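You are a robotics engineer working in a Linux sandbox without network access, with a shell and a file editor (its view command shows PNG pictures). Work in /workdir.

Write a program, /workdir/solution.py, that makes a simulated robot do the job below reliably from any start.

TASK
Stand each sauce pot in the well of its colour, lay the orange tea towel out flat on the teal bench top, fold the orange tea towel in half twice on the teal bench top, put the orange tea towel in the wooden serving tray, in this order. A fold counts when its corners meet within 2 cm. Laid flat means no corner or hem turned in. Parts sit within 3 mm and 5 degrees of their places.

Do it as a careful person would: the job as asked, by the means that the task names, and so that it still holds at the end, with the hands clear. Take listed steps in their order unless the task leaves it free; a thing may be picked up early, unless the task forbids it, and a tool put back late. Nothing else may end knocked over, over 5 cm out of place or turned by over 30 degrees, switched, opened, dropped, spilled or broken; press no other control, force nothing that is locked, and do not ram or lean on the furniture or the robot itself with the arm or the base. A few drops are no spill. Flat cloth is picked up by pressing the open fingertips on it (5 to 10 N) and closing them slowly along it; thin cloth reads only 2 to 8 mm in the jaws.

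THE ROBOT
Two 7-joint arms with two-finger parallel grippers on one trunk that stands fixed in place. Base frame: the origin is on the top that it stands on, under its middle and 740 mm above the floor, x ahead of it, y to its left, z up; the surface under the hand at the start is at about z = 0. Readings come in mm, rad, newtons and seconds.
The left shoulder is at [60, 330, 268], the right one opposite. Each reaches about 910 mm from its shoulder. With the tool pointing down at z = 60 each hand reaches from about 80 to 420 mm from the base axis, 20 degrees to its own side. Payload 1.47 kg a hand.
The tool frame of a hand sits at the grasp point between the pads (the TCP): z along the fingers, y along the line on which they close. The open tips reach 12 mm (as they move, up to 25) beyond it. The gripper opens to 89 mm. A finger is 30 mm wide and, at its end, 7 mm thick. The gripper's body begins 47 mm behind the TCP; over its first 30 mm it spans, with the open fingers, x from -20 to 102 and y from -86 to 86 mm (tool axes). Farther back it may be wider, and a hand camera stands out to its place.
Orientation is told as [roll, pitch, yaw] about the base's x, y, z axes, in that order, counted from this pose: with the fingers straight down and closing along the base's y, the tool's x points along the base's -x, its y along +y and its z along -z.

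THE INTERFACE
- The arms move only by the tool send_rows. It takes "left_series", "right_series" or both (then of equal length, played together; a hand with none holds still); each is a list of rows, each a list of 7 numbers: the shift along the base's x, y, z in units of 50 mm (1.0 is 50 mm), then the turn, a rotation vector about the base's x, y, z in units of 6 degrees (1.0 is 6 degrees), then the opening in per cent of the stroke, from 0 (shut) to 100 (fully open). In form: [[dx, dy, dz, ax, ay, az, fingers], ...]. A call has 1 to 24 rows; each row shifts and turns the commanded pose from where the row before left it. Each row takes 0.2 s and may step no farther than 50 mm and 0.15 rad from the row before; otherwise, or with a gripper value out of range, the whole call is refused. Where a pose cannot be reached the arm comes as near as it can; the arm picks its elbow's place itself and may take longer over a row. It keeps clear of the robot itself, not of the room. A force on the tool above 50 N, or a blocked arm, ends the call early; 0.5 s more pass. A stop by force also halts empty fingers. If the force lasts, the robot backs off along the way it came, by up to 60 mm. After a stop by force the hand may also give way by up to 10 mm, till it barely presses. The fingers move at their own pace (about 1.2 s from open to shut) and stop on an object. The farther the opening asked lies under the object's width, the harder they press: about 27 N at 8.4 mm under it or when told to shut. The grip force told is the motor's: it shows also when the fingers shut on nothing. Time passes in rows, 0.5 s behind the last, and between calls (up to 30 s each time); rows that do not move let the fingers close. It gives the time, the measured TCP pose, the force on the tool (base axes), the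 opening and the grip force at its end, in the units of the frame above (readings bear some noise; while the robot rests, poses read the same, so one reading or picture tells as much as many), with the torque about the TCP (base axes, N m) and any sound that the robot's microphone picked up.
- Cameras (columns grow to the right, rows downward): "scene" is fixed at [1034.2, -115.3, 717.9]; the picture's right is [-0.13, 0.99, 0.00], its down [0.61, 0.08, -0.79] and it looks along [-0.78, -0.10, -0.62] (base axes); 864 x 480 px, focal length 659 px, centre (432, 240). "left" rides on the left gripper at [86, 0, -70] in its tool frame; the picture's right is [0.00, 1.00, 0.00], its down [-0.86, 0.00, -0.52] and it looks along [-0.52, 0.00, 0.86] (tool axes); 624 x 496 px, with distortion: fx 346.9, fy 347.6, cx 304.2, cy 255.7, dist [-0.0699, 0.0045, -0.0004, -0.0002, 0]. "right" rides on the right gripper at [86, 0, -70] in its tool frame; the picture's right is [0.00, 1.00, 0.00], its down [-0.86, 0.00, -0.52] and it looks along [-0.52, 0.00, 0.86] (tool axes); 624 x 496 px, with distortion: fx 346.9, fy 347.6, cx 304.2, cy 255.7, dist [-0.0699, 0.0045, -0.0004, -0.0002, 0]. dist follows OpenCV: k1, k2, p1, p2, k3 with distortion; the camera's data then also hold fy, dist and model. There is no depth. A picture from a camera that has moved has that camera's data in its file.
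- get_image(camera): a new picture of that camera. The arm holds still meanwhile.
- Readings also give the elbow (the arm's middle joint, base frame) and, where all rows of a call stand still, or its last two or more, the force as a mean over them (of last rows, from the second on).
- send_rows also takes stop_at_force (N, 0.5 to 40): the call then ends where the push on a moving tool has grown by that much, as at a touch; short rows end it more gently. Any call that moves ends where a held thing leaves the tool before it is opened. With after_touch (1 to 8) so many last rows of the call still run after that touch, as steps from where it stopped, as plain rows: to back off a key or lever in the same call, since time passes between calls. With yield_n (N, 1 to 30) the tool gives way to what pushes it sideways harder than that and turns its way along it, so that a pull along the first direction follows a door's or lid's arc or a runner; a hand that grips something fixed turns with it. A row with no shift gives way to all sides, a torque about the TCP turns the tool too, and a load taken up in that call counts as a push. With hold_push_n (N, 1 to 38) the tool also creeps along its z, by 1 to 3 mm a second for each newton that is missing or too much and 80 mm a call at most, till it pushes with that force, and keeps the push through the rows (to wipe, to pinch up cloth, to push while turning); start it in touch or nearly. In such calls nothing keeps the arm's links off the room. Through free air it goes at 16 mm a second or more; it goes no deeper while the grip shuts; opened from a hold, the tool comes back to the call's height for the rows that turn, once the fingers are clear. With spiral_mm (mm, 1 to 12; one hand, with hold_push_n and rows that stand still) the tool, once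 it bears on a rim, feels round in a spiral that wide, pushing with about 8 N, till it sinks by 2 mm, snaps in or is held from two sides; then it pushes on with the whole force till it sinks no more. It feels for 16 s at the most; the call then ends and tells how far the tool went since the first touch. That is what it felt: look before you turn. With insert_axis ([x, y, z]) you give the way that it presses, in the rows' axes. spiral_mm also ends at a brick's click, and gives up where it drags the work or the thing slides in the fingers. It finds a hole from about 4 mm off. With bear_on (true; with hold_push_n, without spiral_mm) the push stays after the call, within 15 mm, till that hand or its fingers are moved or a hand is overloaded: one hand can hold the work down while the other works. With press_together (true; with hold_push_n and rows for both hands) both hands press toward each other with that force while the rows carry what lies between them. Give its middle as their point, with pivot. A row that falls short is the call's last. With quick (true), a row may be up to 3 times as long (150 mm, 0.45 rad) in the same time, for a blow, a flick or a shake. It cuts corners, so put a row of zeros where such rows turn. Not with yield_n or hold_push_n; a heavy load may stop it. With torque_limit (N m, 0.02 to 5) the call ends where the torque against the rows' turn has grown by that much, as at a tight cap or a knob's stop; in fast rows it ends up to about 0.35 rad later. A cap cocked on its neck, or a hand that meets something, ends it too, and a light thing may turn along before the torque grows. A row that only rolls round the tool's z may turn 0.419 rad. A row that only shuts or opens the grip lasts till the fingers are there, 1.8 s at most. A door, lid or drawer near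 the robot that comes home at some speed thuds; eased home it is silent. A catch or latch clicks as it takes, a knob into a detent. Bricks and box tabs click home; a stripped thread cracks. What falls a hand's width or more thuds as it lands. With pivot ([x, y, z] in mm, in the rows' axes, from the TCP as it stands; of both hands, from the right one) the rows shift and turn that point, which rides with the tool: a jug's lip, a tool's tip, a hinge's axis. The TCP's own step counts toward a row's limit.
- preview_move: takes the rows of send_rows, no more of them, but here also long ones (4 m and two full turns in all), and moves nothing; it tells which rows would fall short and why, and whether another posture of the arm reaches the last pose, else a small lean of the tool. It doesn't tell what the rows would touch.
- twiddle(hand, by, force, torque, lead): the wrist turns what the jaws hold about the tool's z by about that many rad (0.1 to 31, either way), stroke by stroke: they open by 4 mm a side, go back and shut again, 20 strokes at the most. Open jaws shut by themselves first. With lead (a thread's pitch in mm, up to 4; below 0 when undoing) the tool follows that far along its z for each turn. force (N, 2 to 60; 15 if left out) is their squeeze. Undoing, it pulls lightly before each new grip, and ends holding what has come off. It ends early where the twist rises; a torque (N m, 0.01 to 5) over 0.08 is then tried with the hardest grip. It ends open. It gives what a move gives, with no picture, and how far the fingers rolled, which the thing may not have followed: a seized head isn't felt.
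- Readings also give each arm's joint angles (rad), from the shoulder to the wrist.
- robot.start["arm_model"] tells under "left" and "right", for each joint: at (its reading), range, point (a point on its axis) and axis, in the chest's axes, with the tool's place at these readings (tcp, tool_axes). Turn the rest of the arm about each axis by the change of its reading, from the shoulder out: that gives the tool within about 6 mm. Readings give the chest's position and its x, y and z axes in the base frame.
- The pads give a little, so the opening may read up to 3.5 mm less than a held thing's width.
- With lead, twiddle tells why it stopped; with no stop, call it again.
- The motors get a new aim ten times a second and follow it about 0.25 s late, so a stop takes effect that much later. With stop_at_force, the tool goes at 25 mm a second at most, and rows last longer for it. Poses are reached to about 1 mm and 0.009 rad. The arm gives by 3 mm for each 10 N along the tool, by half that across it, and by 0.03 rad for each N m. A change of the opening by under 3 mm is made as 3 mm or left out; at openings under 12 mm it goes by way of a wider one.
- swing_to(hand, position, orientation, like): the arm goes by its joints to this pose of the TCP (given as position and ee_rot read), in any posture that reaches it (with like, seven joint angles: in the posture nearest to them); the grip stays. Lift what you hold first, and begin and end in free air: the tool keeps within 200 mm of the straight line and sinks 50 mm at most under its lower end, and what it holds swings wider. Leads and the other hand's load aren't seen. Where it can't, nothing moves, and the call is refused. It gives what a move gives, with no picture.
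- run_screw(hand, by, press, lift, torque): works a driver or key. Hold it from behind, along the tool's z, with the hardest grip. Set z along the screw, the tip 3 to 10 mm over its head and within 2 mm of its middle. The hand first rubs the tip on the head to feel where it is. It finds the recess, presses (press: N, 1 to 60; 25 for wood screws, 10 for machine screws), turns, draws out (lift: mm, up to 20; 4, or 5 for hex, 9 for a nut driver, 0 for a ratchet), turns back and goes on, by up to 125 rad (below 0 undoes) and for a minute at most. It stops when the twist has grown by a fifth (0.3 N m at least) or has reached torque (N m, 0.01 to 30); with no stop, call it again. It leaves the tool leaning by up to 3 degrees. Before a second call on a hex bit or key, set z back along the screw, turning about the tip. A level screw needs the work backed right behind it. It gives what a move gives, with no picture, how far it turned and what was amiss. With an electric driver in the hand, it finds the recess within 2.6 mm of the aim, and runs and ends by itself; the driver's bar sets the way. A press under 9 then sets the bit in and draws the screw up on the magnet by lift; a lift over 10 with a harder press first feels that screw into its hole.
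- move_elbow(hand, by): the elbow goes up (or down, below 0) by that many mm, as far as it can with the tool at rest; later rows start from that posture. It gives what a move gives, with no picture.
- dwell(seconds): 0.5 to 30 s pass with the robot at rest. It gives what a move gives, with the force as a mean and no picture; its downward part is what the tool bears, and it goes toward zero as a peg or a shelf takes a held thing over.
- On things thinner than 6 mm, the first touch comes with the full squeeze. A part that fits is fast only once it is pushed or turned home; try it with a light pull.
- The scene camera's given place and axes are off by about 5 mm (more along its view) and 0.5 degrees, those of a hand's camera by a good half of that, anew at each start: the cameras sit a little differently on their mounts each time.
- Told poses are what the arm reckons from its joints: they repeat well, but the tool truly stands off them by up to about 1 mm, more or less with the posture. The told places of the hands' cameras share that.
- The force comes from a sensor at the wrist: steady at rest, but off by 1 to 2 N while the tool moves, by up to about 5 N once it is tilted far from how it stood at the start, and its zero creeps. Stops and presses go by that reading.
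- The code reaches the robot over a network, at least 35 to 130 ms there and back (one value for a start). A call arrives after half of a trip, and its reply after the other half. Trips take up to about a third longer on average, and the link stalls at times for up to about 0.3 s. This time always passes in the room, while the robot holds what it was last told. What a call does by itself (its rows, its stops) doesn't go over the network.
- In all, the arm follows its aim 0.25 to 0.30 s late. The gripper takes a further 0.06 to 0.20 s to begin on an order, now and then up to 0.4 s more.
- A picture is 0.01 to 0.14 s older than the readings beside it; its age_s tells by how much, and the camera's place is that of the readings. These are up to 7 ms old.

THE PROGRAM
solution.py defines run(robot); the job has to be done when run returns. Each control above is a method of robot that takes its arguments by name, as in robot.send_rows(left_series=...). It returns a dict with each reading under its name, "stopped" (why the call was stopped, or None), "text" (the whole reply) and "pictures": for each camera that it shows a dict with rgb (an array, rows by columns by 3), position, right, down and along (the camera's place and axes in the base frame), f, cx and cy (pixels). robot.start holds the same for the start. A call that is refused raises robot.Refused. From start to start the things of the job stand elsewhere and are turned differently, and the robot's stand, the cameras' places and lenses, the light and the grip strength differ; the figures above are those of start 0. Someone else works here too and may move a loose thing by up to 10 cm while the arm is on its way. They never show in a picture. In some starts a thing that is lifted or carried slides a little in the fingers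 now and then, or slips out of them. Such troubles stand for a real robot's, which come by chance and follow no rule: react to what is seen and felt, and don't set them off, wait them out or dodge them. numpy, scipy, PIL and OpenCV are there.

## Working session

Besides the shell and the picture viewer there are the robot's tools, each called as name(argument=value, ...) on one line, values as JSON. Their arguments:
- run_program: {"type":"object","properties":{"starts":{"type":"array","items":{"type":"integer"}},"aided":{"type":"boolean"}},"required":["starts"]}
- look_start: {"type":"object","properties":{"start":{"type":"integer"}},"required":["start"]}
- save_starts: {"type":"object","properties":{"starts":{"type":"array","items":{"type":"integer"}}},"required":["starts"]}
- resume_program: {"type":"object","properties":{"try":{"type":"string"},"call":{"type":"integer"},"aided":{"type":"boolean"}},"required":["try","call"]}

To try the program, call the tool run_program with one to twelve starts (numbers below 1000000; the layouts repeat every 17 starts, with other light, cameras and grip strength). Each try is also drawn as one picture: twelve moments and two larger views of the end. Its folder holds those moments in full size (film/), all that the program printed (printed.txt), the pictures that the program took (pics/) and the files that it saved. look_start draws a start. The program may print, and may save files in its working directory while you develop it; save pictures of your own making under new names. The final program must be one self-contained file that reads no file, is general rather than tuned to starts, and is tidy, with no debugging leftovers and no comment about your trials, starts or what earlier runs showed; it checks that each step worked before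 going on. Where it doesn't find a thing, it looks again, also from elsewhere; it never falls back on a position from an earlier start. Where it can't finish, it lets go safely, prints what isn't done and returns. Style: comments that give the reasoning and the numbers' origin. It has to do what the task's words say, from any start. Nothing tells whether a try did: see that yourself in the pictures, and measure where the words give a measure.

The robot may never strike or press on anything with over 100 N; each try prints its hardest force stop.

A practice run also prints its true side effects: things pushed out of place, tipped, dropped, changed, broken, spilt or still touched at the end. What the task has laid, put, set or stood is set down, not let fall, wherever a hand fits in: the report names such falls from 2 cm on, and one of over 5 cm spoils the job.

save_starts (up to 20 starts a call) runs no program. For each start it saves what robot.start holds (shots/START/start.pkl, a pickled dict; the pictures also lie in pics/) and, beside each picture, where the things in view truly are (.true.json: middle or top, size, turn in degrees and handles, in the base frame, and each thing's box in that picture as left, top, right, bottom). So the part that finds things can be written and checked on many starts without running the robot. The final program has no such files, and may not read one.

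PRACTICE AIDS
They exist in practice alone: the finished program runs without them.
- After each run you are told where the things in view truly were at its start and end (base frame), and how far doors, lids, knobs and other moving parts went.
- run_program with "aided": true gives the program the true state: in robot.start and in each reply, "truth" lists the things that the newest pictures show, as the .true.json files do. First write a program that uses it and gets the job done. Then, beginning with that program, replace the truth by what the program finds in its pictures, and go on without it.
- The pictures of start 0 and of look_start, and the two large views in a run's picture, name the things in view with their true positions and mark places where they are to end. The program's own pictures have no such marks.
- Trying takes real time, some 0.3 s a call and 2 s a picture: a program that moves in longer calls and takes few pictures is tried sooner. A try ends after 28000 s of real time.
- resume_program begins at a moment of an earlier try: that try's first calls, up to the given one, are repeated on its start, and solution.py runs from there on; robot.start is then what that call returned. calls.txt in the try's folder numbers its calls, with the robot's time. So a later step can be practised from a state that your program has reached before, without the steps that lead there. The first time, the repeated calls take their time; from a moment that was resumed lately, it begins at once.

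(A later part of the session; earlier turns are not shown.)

```bash
cd /workdir; sed -n 1,420p dev/p4_towel.py
```

```text
# ------------------------------------------------------------ handling cloth

AHEAD = np.array([1.0, 0.0])
PINCH_GAP = 40.0
# A pinch leaves a lasting kink in an edge that it takes along. So a hem is pinched a
# whole gap inside, and three finger half-widths from its end.
HEM_IN, END_IN = 40.0, 45.0


def dip_of(pose, way):
    """The angle by which the finger that is ahead along `way` stands lower than the other."""
    return pose.lean[1] * (-1 if way @ direction(pose.yaw + 90) > 0 else 1)


def dipped(pose, place, gap, way, dip):
    """The hand turned to that dip, with its lower fingertip at the height of `place`."""
    pose = Pose(place, pose.yaw, (pose.lean[0], dip_of(Pose(place, pose.yaw, (0, dip)), way)))
    return pose.moved((gap / 2 + 7) * abs(np.sin(np.radians(dip))) * UP - tip_length(gap) * pose.axes[:, 2])


def edge_dip(gap, drop):
    """The roll that keeps one fingertip so much lower than the other, up to 10 degrees."""
    return min(10.0, np.degrees(np.arcsin(min(1.0, drop / (gap + 7)))))


class ClothHands(PotJob):
    """Pinching, lifting and laying. The lead hand is the one on the towel's side of
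    the bench, the aid is the other. Places are those of the fingertips."""

    lead = None

    def choose_sides(self):
        if not self.heap:
            self.survey()
        if not self.heap:
            raise GiveUp("the towel was not found")
        self.lead = "right" if self.heap[0][1] < self.tray.middle[1] else "left"
        self.aid = other(self.lead)
        self.side = np.array([0.0, np.sign(self.shoulder[self.lead][1])])
        self.yaw = heading(-self.side)   # both hands close across the towel's length
        self.last_seen, self.heap = np.array(self.heap[0][:2]), []   # no longer a thing to keep off
        self.front = self.bench[:, 0].max() - 5   # the x of the bench's front edge; its outline reads 5 mm large
        self.middle = self.work_area()

    def tips(self, hand):
        pose = self.pose(hand)
        return pose.p + tip_length(self.opening(hand)) * pose.axes[:, 2]

    def tips_allowed(self, hand, place):
        """The robot keeps a hand 190 mm from the other arm's shoulder, and off its own foot."""
        return (dist(place[:2], self.shoulder[other(hand)][:2]) > (200 if place[2] > 130 else 188)
                and dist(place[:2], self.shoulder[hand][:2]) > 135)

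    def tips_at(self, hand, place, yaw, gap=0.0, drift=70.0):
        """The pose with the fingertips there that leans least, from or toward the shoulder.
        Two hands on one cloth cannot stop to swivel, so an elbow needs room to `drift`."""
        if not self.tips_allowed(hand, place):
            return None
        outward = direction(self.bearing(hand, place))
        best, least = None, np.inf
        for lean in sorted(range(-44, 57, 4), key=abs):
            if abs(lean) >= least:
                break
            pose = Pose.leaning(np.zeros(3), yaw, lean * outward)
            # Near the bench, a leaning hand rises till its lowest corner is clear.
            low = min(place[2], 6.0) + np.abs(np.sin(np.radians(pose.lean))) @ (15, gap / 2 + 7)
            pose = pose.to(at(place, max(place[2], low)) - tip_length(gap) * pose.axes[:, 2])
            cost = abs(lean) + max(0.0, REAR_PLANNED + drift - self.rear(hand, pose)) / 2
            if cost < least and self.in_reach(hand, pose):
                best, least = pose, cost
        return best

    def pinch_pose(self, hand, place, yaw, gap=PINCH_GAP, floor=0.0):
        """The hand just over the cloth, in reach also 65 mm higher. It may lean a little,
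        but only about the line on which it closes, so that both tips press alike."""
        for lean in (0, -7, 7, -14, 14, -21, 21) if self.tips_allowed(hand, at(place, 0)) else ():
            pose = Pose(np.zeros(3), yaw, (lean, 0))
            pose = pose.to(at(place, floor + 10) - tip_length(gap) * pose.axes[:, 2])
            room = self.room_in_tray(pose, gap) if floor else self.clearance(pose, gap)
            if self.in_reach(hand, pose) and self.in_reach(hand, pose.moved(65 * UP)) and room > 3:
                return pose
        return None

    def either_way(self, hand, place, yaw, gap=PINCH_GAP, floor=0.0):
        """The same for a pinch on its own, where a half turn of the hand makes no difference."""
        poses = filter(None, (self.pinch_pose(hand, place, yaw + turn, gap, floor) for turn in (0, 180)))
        return min(poses, key=lambda p: abs(p.lean[0]), default=None)

    def work_area(self):
        """The middle of the best place for the flat towel: inside the bench, clear of
        the tray and the arms' feet, and in easy reach of both hands."""
        def cramp(middle):
            flat = rectangle(middle, 0, np.array([SHORT, LONG]))
            start = middle + 160 * AHEAD
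            swept = np.concatenate([np.linspace(p - LONG / 2 * self.side, p + LONG / 2 * self.side, 9)
                                    for p in np.linspace(start, middle - SHORT / 2 * AHEAD, 5)])
            margins = (depth_in(self.bench, flat).min() + 20, self.room_at(at(swept, 5)),
                       self.room_at(at([middle - 255 * self.side], 5)) + 15,   # for the hand that folds
                       depth_in(self.bench, start) + 25, depth_in(self.bench, middle + 260 * self.side) + 20)
            return sum(max(0.0, 55 - m) ** 2 for m in margins) / 40

        def strain(middle):
            points = [at(middle + x * AHEAD, z) for x, z in ((180, 260), (-130, 5), (-145, 260), (140, 5))]
            goals = [(hand, point + at(s * self.side, 0)) for point in points
                     for hand, s in ((self.aid, -170), (self.lead, 155), (self.lead, 250))]
            goals += [(hand, at(middle + s * self.side + x * AHEAD, z)) for x in (-110, 110) for z in (5, 70)
                      for hand, s in ((self.aid, -160), (self.lead, 160))]
            goals += [(self.lead, at(middle + x * AHEAD, 5)) for x in (-70, 70)]
            poses = [self.tips_at(hand, place, self.yaw) for hand, place in goals]
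            return sum(60 if p is None else np.linalg.norm(p.lean) / (4 if p.p[2] < 150 else 8) for p in poses)

        places = [p for p in self.bench_places(15.0) if p[0] > 280 and -30 < p @ self.side < 520
                  and depth_in(self.bench, p) > SHORT / 2]
        costs = np.array([cramp(p) for p in places])
        best, least = None, np.inf
        for k in np.argsort(costs):
            if costs[k] >= least:
                break
            total = costs[k] + strain(places[k])
            best, least = (places[k], total) if total < least else (best, least)
        if best is None:
            raise GiveUp("no room was found to spread the towel")
        LOG("area", 1, best, least, cramp(best))
        return best

    def tip_poses(self, paths):
        """Poses that take the fingertips through way points, given for each hand as
        (place, yaw); None if one of them is out of reach."""
        here = {h: np.r_[self.tips(h), self.pose(h).yaw] for h in paths}
        poses = {h: [] for h in paths}
        for goals in zip(*paths.values()):
            there = {h: np.r_[p, self.unwound(h, Pose(p, yaw)).yaw] for h, (p, yaw) in zip(paths, goals)}
            # The lean that keeps a pose in reach changes along the way.
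            count = int(max(dist(here[h], there[h]) for h in paths) / 70) + 1
            for h in paths:
                poses[h] += [self.tips_at(h, x[:3], x[3], self.gap[h]) for x in np.linspace(here[h], there[h], count + 1)[1:]]
            here = there
        return poses if all(map(all, poses.values())) else None

    def go(self, paths, step=48.0, **options):
        """Moves the fingertips through such way points; tells whether they got there. An
        elbow is not swivelled while the cloth may be taut between the hands."""
        poses = self.tip_poses(paths)
        if poses is None:
            LOG("   UNREACHABLE", [(h, [p for p, _ in path]) for h, path in paths.items()])
            return False
        for hand in poses:
            if not self.has_cloth(other(hand)):
                self.prepare(hand, poses[hand])
        return not self.move(poses, step, **options) and all(self.off(h, poses[h][-1]) < 15 for h in poses)

    def haul(self, paths, step=48.0):
        """The same with cloth in the hands; tells also whether they still have it."""
        return self.go(paths, step) and all(map(self.has_cloth, paths))

    def shifted(self, hands, *steps):
        """Way points for these hands alike, from (shift along the bench, height) pairs."""
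        return {h: [(at(self.tips(h)[:2] + shift, z), self.pose(h).yaw) for shift, z in steps] for h in hands}

    def lift(self, hands, z, step=30.0):
        return self.go({h: [(at(self.tips(h), max(z, self.tips(h)[2])), self.pose(h).yaw)] for h in hands}, step)

    def has_cloth(self, hand):
        return self.gap[hand] == 0 and self.opening(hand) > 1.2   # one layer reads 2.5 mm

    def stand_off(self, hand):
        """Takes an empty hand just out of the towel's space, toward its own side."""
        outward = self.side if hand == self.lead else -self.side
        place = at((420, self.last_seen[1]) + 370 * outward, 230)
        if (self.tips(hand) - place)[:2] @ outward < -20:
            self.gap[hand] = PINCH_GAP
            goal = self.tips_at(hand, place, self.yaw, PINCH_GAP)
            if goal is None or not self.travel(hand, goal):
                self.park(hand)

    def see_from(self, hand, place, distance, yaw=180.0, z=2.0):
        """The towel's outline from above that place; by default with the picture's long
        side along the towel's length."""
        self.gap[hand] = STROKE
        for turn, lean in itertools.product((0, 20, -20, 45, -45), (0, 12, -12, -24, -36)):
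            twist = wrap(yaw + turn - self.bearing(hand, place) - 180)
            pose = self.viewpoint(hand, at(place, z), distance, twist, lean)
            if self.in_reach(hand, pose) and self.clearance(pose, STROKE) > 10 and self.travel(hand, pose):
                return self.outline_now(hand, z)
        self.park(hand)
        return None

    def outline_now(self, hand, z=2.0):
        seen = Outline(self.look(hand), self.bench, self.tray, z)
        LOG("  pic", "#%d" % self.pics, hand, "t", self.now["time"], seen.found and (seen.share, seen.box, seen.spans.min(1), seen.spans.max(1), seen.cuts, seen.free.mean()), TRUE(self, "towel"))
        return seen if seen.found else None

    def see_towel(self, distance=480.0, z=2.0):
        """The whole towel; it is looked for again if it is not, or only partly, in view."""
        seen = None
        for attempt in range(3):
            self.stand_off(self.aid)
            seen = self.see_from(self.lead, self.last_seen, distance + 30 * attempt, z=z)
            if seen is not None:
                moved, self.last_seen = dist(seen.middle, self.last_seen), seen.middle
                if seen.free.mean() > 0.8 and moved < 70 or moved < 25:
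                    return seen
            elif attempt < 2:
                self.survey()
                self.choose_sides()
        if seen is None:
            raise GiveUp("the towel was not found")
        return seen

    def come_down(self, poses, gap, seen=None):
        """Takes the hands to these poses from above. Just before, a look tells whether
        the towel still lies as it was `seen`, since someone may have moved it."""
        self.gap.update(dict.fromkeys(poses, gap))
        if not all(pose and self.travel(h, pose.moved(65 * UP)) for h, pose in poses.items()):
            LOG("   no come_down", [(h, p and p.p) for h, p in poses.items()])
            return False
        if seen is not None and not seen.still_fits(self.look(list(poses)[-1])):
            LOG("   MOVED")
            return False
        return not self.move(poses, 20.0)

    def rub(self, hands, push, way, *steps):
        """Presses the tips down with that force, which takes a second, and keeps it through
        the steps. Each is (run along `way`, gap, dip, count of rows)."""
        series = {}
        for hand in hands:
            here = self.pose(hand)
            states = [np.array([0.0, self.gap[hand], dip_of(here, way)])] * 6
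            for run, gap, dip, count in steps:
                states += list(np.linspace(states[-1], (states[-1][0] + run, gap, dip), count + 1)[1:])
            poses = [dipped(here, at(run * way, 0), gap, way, dip) for run, gap, dip in states]
            series[hand] = [row(a, b, state[1]) for a, b, state in zip(poses, poses[1:], states[1:])]
            self.gap[hand] = states[-1][1]
        return not self.send(series, hold_push_n=push)

    def close_on(self, hands, way=AHEAD, steps=((0.0, 0.0, 0.0, 4),), push=7.0):
        """Presses the open tips on the cloth and closes them slowly along it. Tells whether
        each hand then has cloth; if not, all let go."""
        self.rub(hands, push, way, *steps)
        LOG("  pinch", [(h, self.tips(h), self.pose(h).yaw, self.opening(h)) for h in hands], self.now["time"])
        # Rows count from the arm's aim, which under a push lies up to 0.7 mm a newton too deep.
        self.move({h: self.pose(h).moved(0.8 * push * UP) for h in hands})
        caught = all(map(self.has_cloth, hands))
        if not caught:
            self.release(hands)
        return caught

    def pinch(self, poses, seen=None):
        return self.come_down(poses, PINCH_GAP, seen) and self.close_on(poses)

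    def release(self, hands, slide=(0.0, 0.0), gap=44.0):
        """Opens the fingers, strokes the pinched ridge out along `slide`, and lifts."""
        if any(self.gap[h] == 0 for h in hands):
            self.grip(dict.fromkeys(hands, gap))
        if np.any(slide):
            any(self.go(self.shifted(hands, (part * slide, 7)), 16.0) for part in (1.0, 0.5))
        if not self.lift(hands, 85.0, 40.0):
            self.move({h: self.pose(h).moved(-50 * self.pose(h).axes[:, 2]) for h in hands}, 40.0)

    def unroll(self, pins, way, yaw, drop):
        """Strokes out an edge that lies curled up. One fingertip pins the cloth behind the curl,
        so that nothing is dragged. The other, higher by `drop`, strokes along `way` as the hand
        opens, and at last presses the edge down, which lasts."""
        gaps, poses = np.linspace(12.0, STROKE, 14), {}
        for hand, pin in pins.items():
            spot = pin + gaps[0] / 2 * way
            pose = self.pinch_pose(hand, spot, yaw, gaps[0])
            poses[hand] = pose and dipped(pose, at(spot, 12), gaps[0], -way, edge_dip(gaps[0], drop))
        if self.come_down(poses, gaps[0]):
            steps = [((b - a) / 2, b, -edge_dip(b, drop), 1) for a, b in zip(gaps, gaps[1:])]
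            self.rub(pins, 7.0, way, *steps, (0.0, STROKE, 0.5, 3), (0.0, STROKE, 0.5, 3))
        self.release(pins)

    def drop_all(self):
        """Lowers whatever cloth the hands hold, if they can in the work area, and lets go."""
        held = [h for h in HANDS if self.gap[h] == 0]
        if not held:
            return
        if any(self.has_cloth(h) and self.tips(h)[2] > 45 for h in held):
            shift = at(self.middle - np.mean([self.tips(h)[:2] for h in held], axis=0), 0)
            self.go({h: [(self.tips(h) + shift, self.pose(h).yaw)] for h in held})
        low = [h for h in held if self.has_cloth(h) and self.tips(h)[2] > 20]
        if low and self.room_at(np.array([at(self.tips(h), 18) for h in low])) > 25:
            self.go(self.shifted(low, (0.0, 18)), 30.0)
        self.release(held, gap=60.0)


# ------------------------------------------------------ laying the towel flat

def flaws(seen):
    """What the towel lacks to lie flat, in mm: of its length, its width and each corner.
    Flat cloth measures up to 11 mm under its size, more on a single line where a hem has a
    kink, and its corners up to 9 mm rounded; the least that turns in is about 15 mm."""
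    narrowest = np.sort(seen.spans, axis=1)[:, :2] + (22, 12)
    return np.r_[(LONG, SHORT) - narrowest.min(axis=1), seen.cuts - 10].clip(0)


def overhang(seen):
    """How far the towel has to move to lie well on the bench."""
    return max(0.0, 8 - depth_in(seen.region, seen.frame).min())


class Flatten(ClothHands):
    """Lifted near both ends of a long hem, the towel hangs flat and can be laid flat. In
    a heap these corners are not to be seen, so gravity finds them: the end that trails
    last is a corner, the end that trails last from a corner is the opposite one, and when
    the towel is laid from these two the other two stick out."""

    def __init__(self, robot):
        super().__init__(robot)
        self.chance = np.random.default_rng(0)   # so that a repeated try differs a little
        self.trailed = False   # the towel lies as it was trailed, its best end toward the aid
        self.diagonal = 1      # the direction in which it is next laid from opposite corners
        self.lays = []         # the directions in which it has been laid from a hem since then
        self.tidied = []       # the flaws worked on since it was last laid
        self.shares = []       # and how much of it lay open before each

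    def tip_pose(self, hand, tip, gap=PINCH_GAP):
        """The hand over a tip, closing as nearly across it as may be; else None."""
        yaw = heading(tip.spot - tip.place)
        if hand == self.aid:
            yaw = self.yaw + np.clip(wrap(yaw + 180 - self.yaw), -50, 50)
        return next(filter(None, (self.either_way(hand, tip.spot, yaw + turn, gap)
                                  for turn in (0, 25, -25, 50, -50, 75, -75))), None)

    def best_end(self, seen, likely):
        """Of the ends that the lead hand can pinch, the way to the one that sticks out most.
        One that shows a corner's stripes counts for more, as does one toward `likely`."""
        def merit(way):
            tip = seen.tip(way)
            if self.tip_pose(self.lead, tip) is None:
                return -np.inf
            return (dist(tip.place, seen.middle) + 90 * tip.corner + 30 * tip.plain + 60 * way @ likely
                    + self.chance.uniform(0, 25))

        return max(direction(np.arange(0.0, 360.0, 20.0)), key=merit)

    def take_end(self, hand, seen, way):
        """Pinches the towel across the end that lies farthest along `way`. The height of a
        heap is not known, so the hand looks again from close by, and feels for the cloth.
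        If it catches nothing, it tries wider."""
        tip = seen.tip(way)
        low = self.tip_pose(hand, tip)
        self.gap[hand] = PINCH_GAP
        hovers = [low.moved(-height * low.axes[:, 2]) for height in (130, 100, 65)] if low else []
        seen = any(self.in_reach(hand, pose) and self.travel(hand, pose) for pose in hovers) and self.outline_now(hand)
        if not seen:
            return False
        LOG("  end", hand, tip, seen.tip(way, tip.place))
        tip = seen.tip(way, tip.place)
        for gap in (PINCH_GAP, 72.0) if tip.plain or hand == self.lead else ():
            low, self.gap[hand] = self.tip_pose(hand, tip, gap), gap
            if low is None or not self.travel(hand, low.moved(65 * UP)):
                break
            self.move({hand: low.moved(30 * UP)}, 25.0)
            self.move({hand: low}, 6.0, stop_at_force=6.0)
            if self.close_on([hand], steps=[(0.0, 0.0, 0.0, int(gap / 10))]):
                return True
        return False

    def trail(self):
        """The lead hand lifts the towel clear, over the aid's end of the work area, and
        lays most of it out toward its own side."""
        hand, middle = self.lead, self.middle
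        start, turned = middle - 240 * self.side, self.yaw - 60 * self.side[1]
        self.last_seen = start
        self.stand_off(self.aid)
        self.last_seen = middle + 60 * self.side
        via = (self.tips(hand)[:2] + start) / 2
        via[0] = max(via[0], middle[0])
        return (self.lift([hand], 60.0) and self.has_cloth(hand)
                and self.haul({hand: [(at(via, 400), turned), (at(start, 480), turned)]})
                and self.haul({hand: [(at(middle + 195 * self.side, 165), self.yaw)]}, 35.0))

    def spread(self, way, reach, beyond, to_edge=False):
        """Lifts the towel with both hands, draws it taut between them and drags it along `way`:
        1 is away from the robot, -1 toward it. The cloth hangs 220 mm, and its lower hem lands
        tucked under unless it is then dragged on for some 50 mm. The hands stop 42 mm up and
        about `reach` past the middle, with room to go `beyond`. Tells whether both still have it."""
        middle, forward = self.middle, way * AHEAD
        span = dist(*(self.tips(h)[:2] for h in HANDS))
        offset = {self.aid: -np.clip(span / 2, 155, 178)}
        offset[self.lead] = offset[self.aid] + np.clip(span - 20, 215, 330)

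        def both(points):
            return {h: [(p + at(offset[h] * self.side, 0), self.yaw) for p in points] for h in HANDS}

        if not (self.lift(HANDS, 50.0, 25.0) and self.haul(both([at(middle, 300)]), 35.0)):
            return False
        # Opposite corners lie 488 mm apart, and each is held some 25 mm in.
        self.go({self.lead: [(at(middle + (offset[self.aid] + 448) * self.side, 300), self.yaw)]}, 10.0, stop_at_force=3.0)
        offset[self.lead] = offset[self.aid] + (self.tips(self.lead) - self.tips(self.aid))[:2] @ self.side - 4
        LOG("  span", offset[self.lead] - offset[self.aid], way, [self.opening(h) for h in HANDS], self.now["time"])
        self.go(self.shifted([self.lead], (-35 * self.side, 300)))   # slack for the swivels
        self.last_seen, self.tidied, self.shares = middle, [], []
        lates, margin = (range(-150, 1, 15), -25) if to_edge else (range(-30, 91, 15), 32)
        for late, short in sorted(itertools.product(lates, range(0, 91, 15)), key=lambda o: abs(o[0]) + 1.1 * o[1]):
            end = middle + (reach + late) * forward
            path = [at(end - (270 - short) * forward, z) for z in (275, 240)] + [at(end, 42)]
            last = at(end + beyond * forward, 5)
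            hanging = np.linspace(path[1] - at(LONG / 2 * self.side, 0), path[1] + at(LONG / 2 * self.side, 0), 21)
            poses = depth_in(self.bench, last) > margin and self.room_at(hanging) > -15 and self.tip_poses(both(path + [last]))
            # Two hands that lean toward each other meet at their wrists.
            if poses and all(dist(*(p.p - 247 * p.axes[:, 2] for p in pair)) > 195 for pair in zip(*poses.values())):
                for hand in HANDS:
                    self.prepare(hand, poses[hand])
                if self.reaches(self.tip_poses(both(path))):
                    LOG("  lay", late, short)
                    return self.haul(both(path[:1]), 35.0) and self.haul(both(path[1:]), 28.0)
        return False

    def drag(self, hands, way, run, gap):
        """Drags the cloth under the leading fingertips, which press with 4 N, as far of that
        run as the hands can go; meanwhile they open to that gap."""
        def possible(run):
            ends = {h: self.pose(h).moved(at(run * way, 0)) for h in hands}
            return all(self.tips_allowed(h, p.p) and self.in_reach(h, p) and self.clearance(p, gap) > 5
                       and depth_in(self.bench, self.tips(h)[:2] + (run + gap / 2) * way) > 12 for h, p in ends.items())
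```

```bash
cd /workdir; sed -n 420,790p dev/p4_towel.py
```

```text
                       and depth_in(self.bench, self.tips(h)[:2] + (run + gap / 2) * way) > 12 for h, p in ends.items())

        run = next(filter(possible, np.arange(run, 0.0, -5.0)), 0.0)
        LOG("  drag", run)
        self.rub(hands, 4.0, way, (0.3 * run, gap, 7.0, 4), (0.7 * run, gap, 7.0, int(run / 12) + 1))
        self.release(hands)

    def touchdown(self, hand, run):
        """Way points that set a held hem down toward the robot. The strip between the fingers and
        the hem hangs in front, so the fingers land pointing that way, as far as the arm allows,
        and going slightly backward. The `run` after that takes up the slack behind them, which
        would else stay as a pleat. None if the hand cannot press there."""
        place = self.tips(hand)[:2]
        low, end = place + 6 * AHEAD, place + (6 - run) * AHEAD
        stance = self.pinch_pose(hand, end - 15 * AHEAD, self.yaw)
        for tilt in (35, 25, 15, 0) if stance else ():
            stations = ((place, 42, -tilt), (low, 7, -tilt), (low, 8, 7), (end, 7.5, 7))
            way = [dipped(stance, at(p, z), 0.0, -AHEAD, dip) for p, z, dip in stations]
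            if tilt == 0 or (all(self.in_reach(hand, p) and self.clearance(p, 0.0) > 8 for p in way)
                             and min(self.rear(hand, p) for p in way[:3]) > REAR_PLANNED + 15 and self.reaches({hand: way})):
                LOG("  tilt", hand, tilt, run)
                return way
        return None

    def lay_inward(self):
        """Lays the towel toward the robot with the held hem leading. The hands open with the
        front finger on the cloth, which undoes the pinch, and drag on till all is taut again."""
        self.lays.append(-1)
        if not self.spread(-1, 25, 60):
            return
        for run in (45.0, 30.0):
            ways = {h: self.touchdown(h, run) for h in HANDS}
            if all(ways.values()):
                if not self.move(ways, 12.0):
                    DEBUG_LOOK(self, self.lead)
                    self.drag(HANDS, -AHEAD, 35.0, 50.0)
                return
        self.go(self.shifted(HANDS, (0.0, 7)), 14.0)
        self.release(HANDS, -45 * AHEAD)

    def lay_outward(self):
        """Far out, the fingers cannot point the way that keeps the held hem from landing tucked
        under, so it is let go over the bench's edge. The near hem then lies well for a lay inward."""
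        self.lays.append(1)
        if self.spread(1, self.front - 20 - self.middle[0], 30, to_edge=True):
            self.go(self.shifted(HANDS, (30 * AHEAD, 10)), 14.0)
            self.last_seen = np.array([self.tips(self.lead)[0] - SHORT / 2, self.middle[1]])
            self.release(HANDS)

    def turn_over(self):
        """Laid toward the robot by its far hem, the towel lands on its other face. The strip
        beyond the fingers then lies turned over on top, and is stroked out from behind it."""
        self.lays.append(-1)
        if self.spread(-1, 80, 30) and self.go(self.shifted(HANDS, (0.0, 7)), 14.0):
            pins = {h: self.tips(h)[:2] + (HEM_IN + 24) * AHEAD for h in HANDS}
            self.release(HANDS)
            DEBUG_LOOK(self, self.lead)
            self.unroll(pins, -AHEAD, self.yaw, 2.0)

    @staticmethod
    def hem_spots(seen, hem):
        """Where to pinch near both ends of a long hem, or None. If its far corner does not show,
        the cloth may taper there, as where it is folded from corner to corner. A finger that
        lands beyond that fold sweeps both layers up, so the far pinch keeps 10 mm inside."""
        def point(along, inward):
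            return hem.marks[-1] + (along - STRIPE_PITCH * (len(hem.marks) - 1), inward) @ hem.last

        def margin(u, v):
            return min(10.0, seen.depth(point(u, v - 20)) + 8, *(seen.depth(point(u + s, v + 27)) for s in (-15, 15)))

        near = hem.marks[0] + (END_IN, HEM_IN) @ hem.first
        for mate in seen.hems:
            way = mate.marks[0] - hem.marks[0]
            if (300 < np.linalg.norm(way) < LONG + 15 and min(unit(way) @ hem.first[0], -unit(way) @ mate.first[0]) > 0.8
                    and hem.first[1] @ mate.first[1] > 0.4 and len(hem.marks) + len(mate.marks) >= 7):
                return [near, mate.marks[0] + (END_IN, HEM_IN) @ mate.first]
        # The two hands need 220 mm between them.
        far = max(itertools.product(np.arange(LONG - END_IN - 8, 262, -12), (HEM_IN, 34, 28)), key=lambda p: margin(*p))
        return [near, point(*far)] if len(hem.marks) >= 5 and margin(*far) > -6 else None

    def hands_at(self, spots, gap=PINCH_GAP):
        """Both hands over two spots, closing square to the line between them."""
        spots = sorted(spots, key=lambda p: -p @ self.side)
        return {h: self.pinch_pose(h, p, heading(spots[1] - spots[0]), gap) for h, p in zip((self.lead, self.aid), spots)}

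    def long_hems(self, seen):
        """The best near (-1) and far (1) long hem that the hands can take, each as a merit and
        their poses. The more of it shows, the better: of two flaps that overlap, that is the
        upper one, which lifts off freely. A hem that has just led a lay counts for less."""
        options = []
        for hem in seen.hems:
            spots = self.hem_spots(seen, hem)
            poses = spots and abs(unit(spots[1] - spots[0])[1]) > 0.35 and self.hands_at(spots)
            way = -int(np.sign(hem.first[1] @ AHEAD))
            LOG("  hem", hem.marks[0], len(hem.marks), hem.score, spots, way, poses and all(poses.values()))
            if poses and all(poses.values()):
                options.append((len(hem.marks) + dist(*spots) / 20 - 3 * way - 5 * self.lays[-2:].count(way), way, poses))
        return {way: (merit, poses) for merit, way, poses in sorted(options, key=lambda o: o[0])}

    def by_opposite_corners(self):
        """Takes the trailing end too and lays the towel from both. Where that end lies too near
        to be another corner, the towel is put down; it is then a better one to start from."""
        seen = self.see_from(self.aid, self.middle - 100 * self.side, 380.0, self.yaw - 45 * self.side[1])
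        length = dist(seen.tip(-self.side).place, self.tips(self.lead)[:2]) if seen else 0.0
        LOG("  length", length)
        if length < 235 or not self.take_end(self.aid, seen, -self.side):
            end = max((self.middle + s * self.side for s in range(140, 330, 20)),
                      key=lambda p: min(depth_in(self.bench, p), 70) + p @ self.side / 10)
            self.trailed = self.go({self.lead: [(at(end, 18), self.yaw)]}, 35.0)
        elif self.spread(self.diagonal, 70, 30) and self.haul(self.shifted(HANDS, (25 * self.diagonal * AHEAD, 8)), 20.0):
            self.release([self.lead])
            seen = self.see_from(self.lead, self.middle + 50 * self.side, 420.0)
            LOG("KEEP", self.diagonal, False, self.now["time"])
            # Folded from corner to corner, it covers 0.6 of its area at the most.
            if seen and seen.share < 0.63 and self.has_cloth(self.aid):
                self.by_next_corner(seen, self.diagonal)

    def by_next_corner(self, seen, laid):
        """The aid keeps its corner while the lead takes the other one of the same long hem. That
        sticks out, up to 230 mm behind the line from corner to corner, on the lead's side. If its
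        flap is the lower of the two, the upper one catches on the hem and the towel does not open.
        It tends to fold alike next time, so it is then laid the other way, which swaps the flaps."""
        back = -laid * AHEAD
        held, tip = self.tips(self.aid)[:2], seen.tip(unit(0.7 * self.side + back))
        inward = unit(tip.spot - tip.place)
        inner = tip.place + 55 * inward
        spot = inner if not tip.corner and seen.depth(inner) > 28 else tip.spot
        LOG("  next", tip, dist(tip.place, held), (tip.place - held) @ back)
        if (275 < dist(tip.place, held) < LONG + 30 and (tip.place - held) @ back > 85
                and any(self.pinch({self.lead: self.pinch_pose(self.lead, p, heading(held - p))})
                        for p in (spot, spot + 12 * inward))):
            LOG("FLATTEN", "next", self.now["time"])
            self.diagonal = -laid
            (self.lay_inward if laid > 0 else self.lay_outward)()

    def start_afresh(self, seen, likely=np.zeros(2)):
        self.lays = []
        if self.take_end(self.lead, seen, self.best_end(seen, likely)) and self.trail():
            self.by_opposite_corners()

    def drag_out(self, seen, a, b, lacking, slant=0.0, inside=22.0, apart=240.0):
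        """Drags the towel by the side of its frame from a anticlockwise to b, outward and with that
        slant toward b, the fingers so far inside and apart. That draws out a pleat, and unrolls what
        is tucked under at the far side, which stays behind on the bench."""
        along, long_side = unit(b - a), dist(a, b) > (LONG + SHORT) / 2
        outward = -left_of(along)
        way = unit(outward + slant * along)
        lines = [(a + b) / 2 + s * apart * along for s in ((-0.5, 0.5) if long_side else (0,))]
        spots = [seen.points[seen.nearest(p)] - inside * outward for p in lines]
        hand = self.lead if outward @ self.side > 0 else self.aid
        poses = self.hands_at(spots, 12.0) if long_side else {hand: self.either_way(hand, spots[0], heading(along), 12.0)}
        runs = [run for run in np.arange(min(lacking + 50, 100), 19.0, -10.0)
                if self.room_at(at(np.linspace(a, b, 9) + run * way, 5)) > 5]
        LOG("TIDY drag", long_side, way, lacking, runs[:1], self.now["time"])
        if not (runs and all(poses.values()) and min(depth_in(self.bench, p + 45 * way) for p in spots) > 0
                and self.come_down(poses, 12.0, seen)):
            return False
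        self.drag(poses, way, runs[0], 12.0)
        return True

    def stroke_corner(self, seen, k):
        """Strokes a corner that is turned over on top back out, and presses its kink flat."""
        before, corner, after = seen.frame[[k - 1, k, (k + 1) % 4]]
        outward = unit(unit(corner - before) + unit(corner - after))
        edge = seen.points[seen.nearest(corner)]
        reach = seen.cuts[k] + 18
        hand = self.lead if (corner - seen.middle) @ self.side > 0 else self.aid
        pose = self.either_way(hand, edge - reach * outward, heading(outward) + 90, 12.0)
        LOG("TIDY corner", hand, edge, seen.cuts[k], self.now["time"])
        if not self.come_down({hand: pose}, 12.0, seen):
            return False
        self.go(self.shifted([hand], (0.0, seen.z + 4), (reach * outward, seen.z + 4)), 9.0)
        self.rub([hand], 5.0, outward, (6.0, 12.0, 0.0, 2))
        self.release([hand])
        return True

    def tidy(self, seen):
        """Works on a small flaw of a towel that lies open; tells whether there was one to try.
        Each remedy is tried once after a lay, a drag across the towel twice."""
        lacking = flaws(seen)
        self.shares.append(seen.share)
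        stalled = len(self.shares) > 2 and seen.share < min(0.9, self.shares[-3] + 0.04)
        if seen.share < 0.72 or lacking[1] > 70 or lacking[2:].max() > 45 or stalled:
            return False
        sides = [(seen.frame[k], seen.frame[(k + 1) % 4]) for k in range(4)]
        nearest = min(range(4), key=lambda k: depth_in(self.bench, np.mean(sides[k], axis=0)))
        remedies = [(self.drag_out, *sides[nearest - 2], overhang(seen), 0.0, 70.0, 320.0)] if overhang(seen) else []
        for flaw, pair in ((1, (0, 2)), (0, (1, 3))):
            # First by a true hem; of two, by the one that led the lay and has the pleat behind it.
            pair = sorted(pair, key=lambda k: (seen.hem_share(*sides[k], STRIPE_IN[1 - flaw]) < 0.5,
                                               -sum(self.lays[-1:]) * (sides[k][0] + sides[k][1])[0]))
            remedies += [(self.drag_out, *sides[k], lacking[flaw]) for k in pair * (1 + flaw) if lacking[flaw]]
        for k in np.nonzero(lacking[2:])[0]:
            # A large flap is mostly tucked under, and unrolls in a drag straight away from it.
            drag = (self.drag_out, *sides[2 if k < 2 else 0], lacking[2 + k])
            remedies += [(*drag, 0.7 if k % 2 else -0.7)] * int(lacking[2 + k] > 10) + [(self.stroke_corner, k), drag]
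        tried = list(self.tidied)
        for remedy, *details in remedies:
            # A side or a corner is known again by the direction in which it lies.
            place = np.mean(details[:2], axis=0) if remedy == self.drag_out else seen.frame[details[0]]
            name = int(np.round(heading((place - seen.box[0]) / (SHORT, LONG)) / 45)) % 8
            if name in tried:
                tried.remove(name)
                continue
            self.tidied.append(name)
            if remedy(seen, *details):
                return True
        return False

    def flatten(self, seen):
        """One step toward a flat towel. Where lays from a hem lead nowhere, it starts afresh."""
        trailed, self.trailed = self.trailed, False
        hems, lacking = self.long_hems(seen), flaws(seen)
        self.diagonal = 1 if seen.share > 0.76 else self.diagonal
        if self.lays[-1:] == [1] and -1 in hems:
            way, lay = -1, self.lay_inward
        elif self.tidy(seen) or not lacking.any():
            return
        elif not hems or len(self.lays) >= (6 if seen.share > 0.7 else 3):
            LOG("FLATTEN", "trailed" if trailed else "heap", self.now["time"])
            self.start_afresh(seen, -self.side * trailed)
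            return
        elif 1 in hems and not lacking[:2].any() and 0 < lacking.max() <= 12:
            # A corner's tip that stroking did not mend is kinked under; on the other face it is on top.
            way, lay = 1, self.turn_over
        else:
            way = max(hems, key=lambda w: hems[w][0])
            lay = self.lay_outward if way > 0 else self.lay_inward
        LOG("FLATTEN", "hem", self.now["time"])
        if lay == self.turn_over: LOG("  turnover")
        if self.pinch(hems[way][1], seen):
            lay()
        else:
            self.lays.append(way)


# ------------------------------------------------- folding and putting it away

# For taking an end of the strip. Its two layers hold a finger so far off the bench, by the
# roll at which both fingers share a push; the outer one comes down so far beside them.
EDGE_PUSH, EDGE_GAP, TWO_LAYERS, BESIDE = 18.0, 54.0, 1.5, 5.0

# The grip leaves that end curled up. Each stroke that unrolls it starts so far behind the end
# and beside its middle, with the stroking fingertip so much higher than the pinning one.
STROKES = ((107.0, 0.0, 3.5), (140.0, 54.0, 0.7), (92.0, 54.0, 0.7))

# The folded towel's lowest hems lie so far from the outside of its crease. They are slid so far
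# over the bench's front edge and taken there; the crease then hangs so far under the fingertips.
OVERHANG, HANG = 30.0, 182.0
SLIDE_GAP = 76.0

# The fingertips' run from the tray's middle, and their height over its floor, that lay it there.
LANDING = ((-103, HANG + 50), (-103, HANG + 2), (-80, HANG - 12), (-12, 108), (41, 50), (69, 20))


# A step starts from the towel folded so often, seen from that distance with its rim at that height.
Step = namedtuple("Step", "do folds distance z")
AIMS = ("laid flat", "folded once", "folded twice", "in the tray")


class TowelJob(Flatten):
    """Folds the flat towel and puts it in the tray."""

    def __init__(self, robot):
        super().__init__(robot)
        self.open_end = AHEAD      # the direction from the second crease to the hems
        self.length = LONG / 2     # and how far apart they are
        self.winding = 1.0         # 1 if the long hems lie to the left of that direction, else -1
        self.refolds = 0
        self.stage = 0             # how many of the AIMS have been seen to be reached

    def open_corner(self, seen):
        """The folded towel's corner where the cloth's four corners lie, and the directions
        of its long and its short side from there."""
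        out = seen.axis(self.open_end)
        axes = np.array([out, self.winding * left_of(out)])
        return seen.box[0] + seen.box[2] @ axes / 2, -axes

    def top_lag(self, seen):
        """How far the top layer's corner stays behind that one along these sides, told by
        its stripes, and how well they fit."""
        corner, axes = self.open_corner(seen)
        fit, top, _ = seen.weave(corner + (10, 5) @ axes, *axes, range(-6, 7, 3), 16, ((13, 100), (9, 50)))
        return axes @ (top - corner), fit

    def is_folded(self, seen, times, in_tray=False):
        """Whether the outline is that of the towel folded so many times. Where two corners miss
        each other by 20 mm, a side grows by half of that, or an end by all of it."""
        if times == 0:
            # Cloth that shows in its full size is on the bench; a margin to the edge is worth one try.
            return not flaws(seen).any() and (not overhang(seen) or bool(self.tidied))
        size, hanging = np.array([LONG / times, SHORT / 2]), times == 2 and not in_tray and overhang(seen) > 0
        # Against wood, the pale stripes on the creases do not show; nor do hems past the bench's edge.
        hidden = np.array((22.0, 10.0) if in_tray else (OVERHANG + 15, 0.0) if hanging else (0.0, 0.0))
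        worst = max(*(size - hidden - seen.spans.min(axis=1)), *seen.cuts)
        if np.any(seen.spans.max(axis=1) > size + (14, 12)) or worst > 20:
            return False
        if times == 1:
            return True
        (lag, fit), face = self.top_lag(seen), seen.face()
        worst = max(worst, 0.0 if hanging else np.linalg.norm(lag.clip(0)))
        LOG("  packet", size - hidden - seen.spans.min(axis=1), lag, seen.cuts.max(), face, fit)
        # The top corner lies 6 to 13 mm above the lowest, which leaves 15 of the 20 mm. Sliding and
        # carrying shift no layer, so the looks after them, which are less clear, allow more.
        limit = 20 if self.stage == 3 else 17 if self.refolds > 1 else 14
        return worst < limit and (face > 0.77 or face > 0.7 and fit > 0.7)

    def strip_paths(self, place, half):
        """Ways for the two hands, `half` either side of their middle, to lay the hanging towel as a strip
        round that place, the best first. It hangs 135 mm. Lowered past the bench's edge and drawn
        back over it, no corner can land tucked under."""
        crease = place[0] - 67
        shapes = [[(self.front + out, 185), (self.front + out, 85), (self.front - 60, 70), (crease, 7)] for out in (50, 32)]
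        for shape in shapes + [[(crease + 170, 185), (crease + 150, 125), (crease, 7)]]:
            swept = Grid((crease, place[1] - LONG / 2), (shape[0][0], place[1] + LONG / 2 + 1), 20.0).xy.reshape(-1, 2)
            paths = {h: [(at((x, place[1]) + sign * half * self.side, z), self.yaw) for x, z in shape]
                     for h, sign in ((self.aid, -1), (self.lead, 1))}
            if self.room_at(at(swept, 5)) > 15 and all(self.tips_at(h, *point) for h in paths for point in paths[h]):
                yield paths

    def strip_place(self):
        """Where the strip is easiest to lay and to fold again, also if it lands 15 mm off."""
        def cost(place):
            paths = next(self.strip_paths(place, LONG / 2 - 18), None)
            if paths is None or depth_in(self.bench, rectangle(place, 0, np.array([SHORT / 2, LONG]))).min() < 20:
                return np.inf
            ends = [(place + off - LONG / 2 * self.side, place + off + LONG / 2 * self.side) for off in (0, -15 * (AHEAD + self.side))]
            folds = [min((plan[0] for plan in self.fold_plans(*pair)), default=100) for pair in ends]
            leans = [np.linalg.norm(self.tips_at(h, *path[-1]).lean) for h, path in paths.items()]
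            return sum(folds) + sum(leans) / 5 + dist(place, self.middle) / 30 + 8 * (len(paths[self.lead]) < 4)

        places = self.middle + Grid((-20, -60), (81, 61), 20.0).xy[:, ::2].reshape(-1, 2)
        best = min(places, key=cost)
        LOG("  strip", best, cost(best), self.now["time"])
        return best

    def fold_lengthwise(self, seen):
        """Pinched at both ends of its middle line and lifted, the two halves hang side by
        side, and they stay so when the towel is laid down with a drag."""
        middle, _, size = seen.box
        along, poses, place = seen.axis(self.side), {}, self.strip_place()
        for hand, sign in ((self.aid, -1), (self.lead, 1)):
            rim = seen.points[(seen.points - middle) @ along * sign > size[0] / 2 - 60]
            across = (rim - middle) @ left_of(along)
            spot = middle + sign * (size[0] / 2 - 18) * along + (across.min() + across.max()) / 2 * left_of(along)
            poses[hand] = self.pinch_pose(hand, spot, heading(-along))
        if not (self.pinch(poses, seen) and self.lift(HANDS, 185.0, 25.0)):
            return False
        self.last_seen = place
        for paths in self.strip_paths(place, dist(*(self.tips(h)[:2] for h in HANDS)) / 2):
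            poses = self.tip_poses(paths)
            if poses and self.reaches(poses):
                LOG("  comb", [p for p, _ in paths[self.lead]])
                if not (self.haul({h: path[:1] for h, path in paths.items()}, 25.0)
                        and self.haul({h: path[1:] for h, path in paths.items()}, 18.0)):
                    return False
                self.release(HANDS, -45 * AHEAD, 32.0)
                return True
        return False

    def edge_pose(self, hand, edge, inward, turn, drop=TWO_LAYERS, gap=EDGE_GAP):
        """The hand astride the middle of an end, its outer finger beside the cloth and
        lower than the inner one by the cloth's thickness."""
        spot = edge + (gap / 2 - BESIDE) * inward
        pose = self.pinch_pose(hand, spot, heading(inward) + turn, gap)
        return pose and dipped(pose, at(spot, 8 + drop), gap, -inward, edge_dip(gap, drop))

    def pinch_edge(self, hand, inward, drop=TWO_LAYERS):
        """The hand slides as it closes, so that the inner finger pins both layers while the
        outer one sweeps them up. The lower layer slips away unless both fingers press hard,
        and they share the push only within half a millimetre of roll. So the hand closes in
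```

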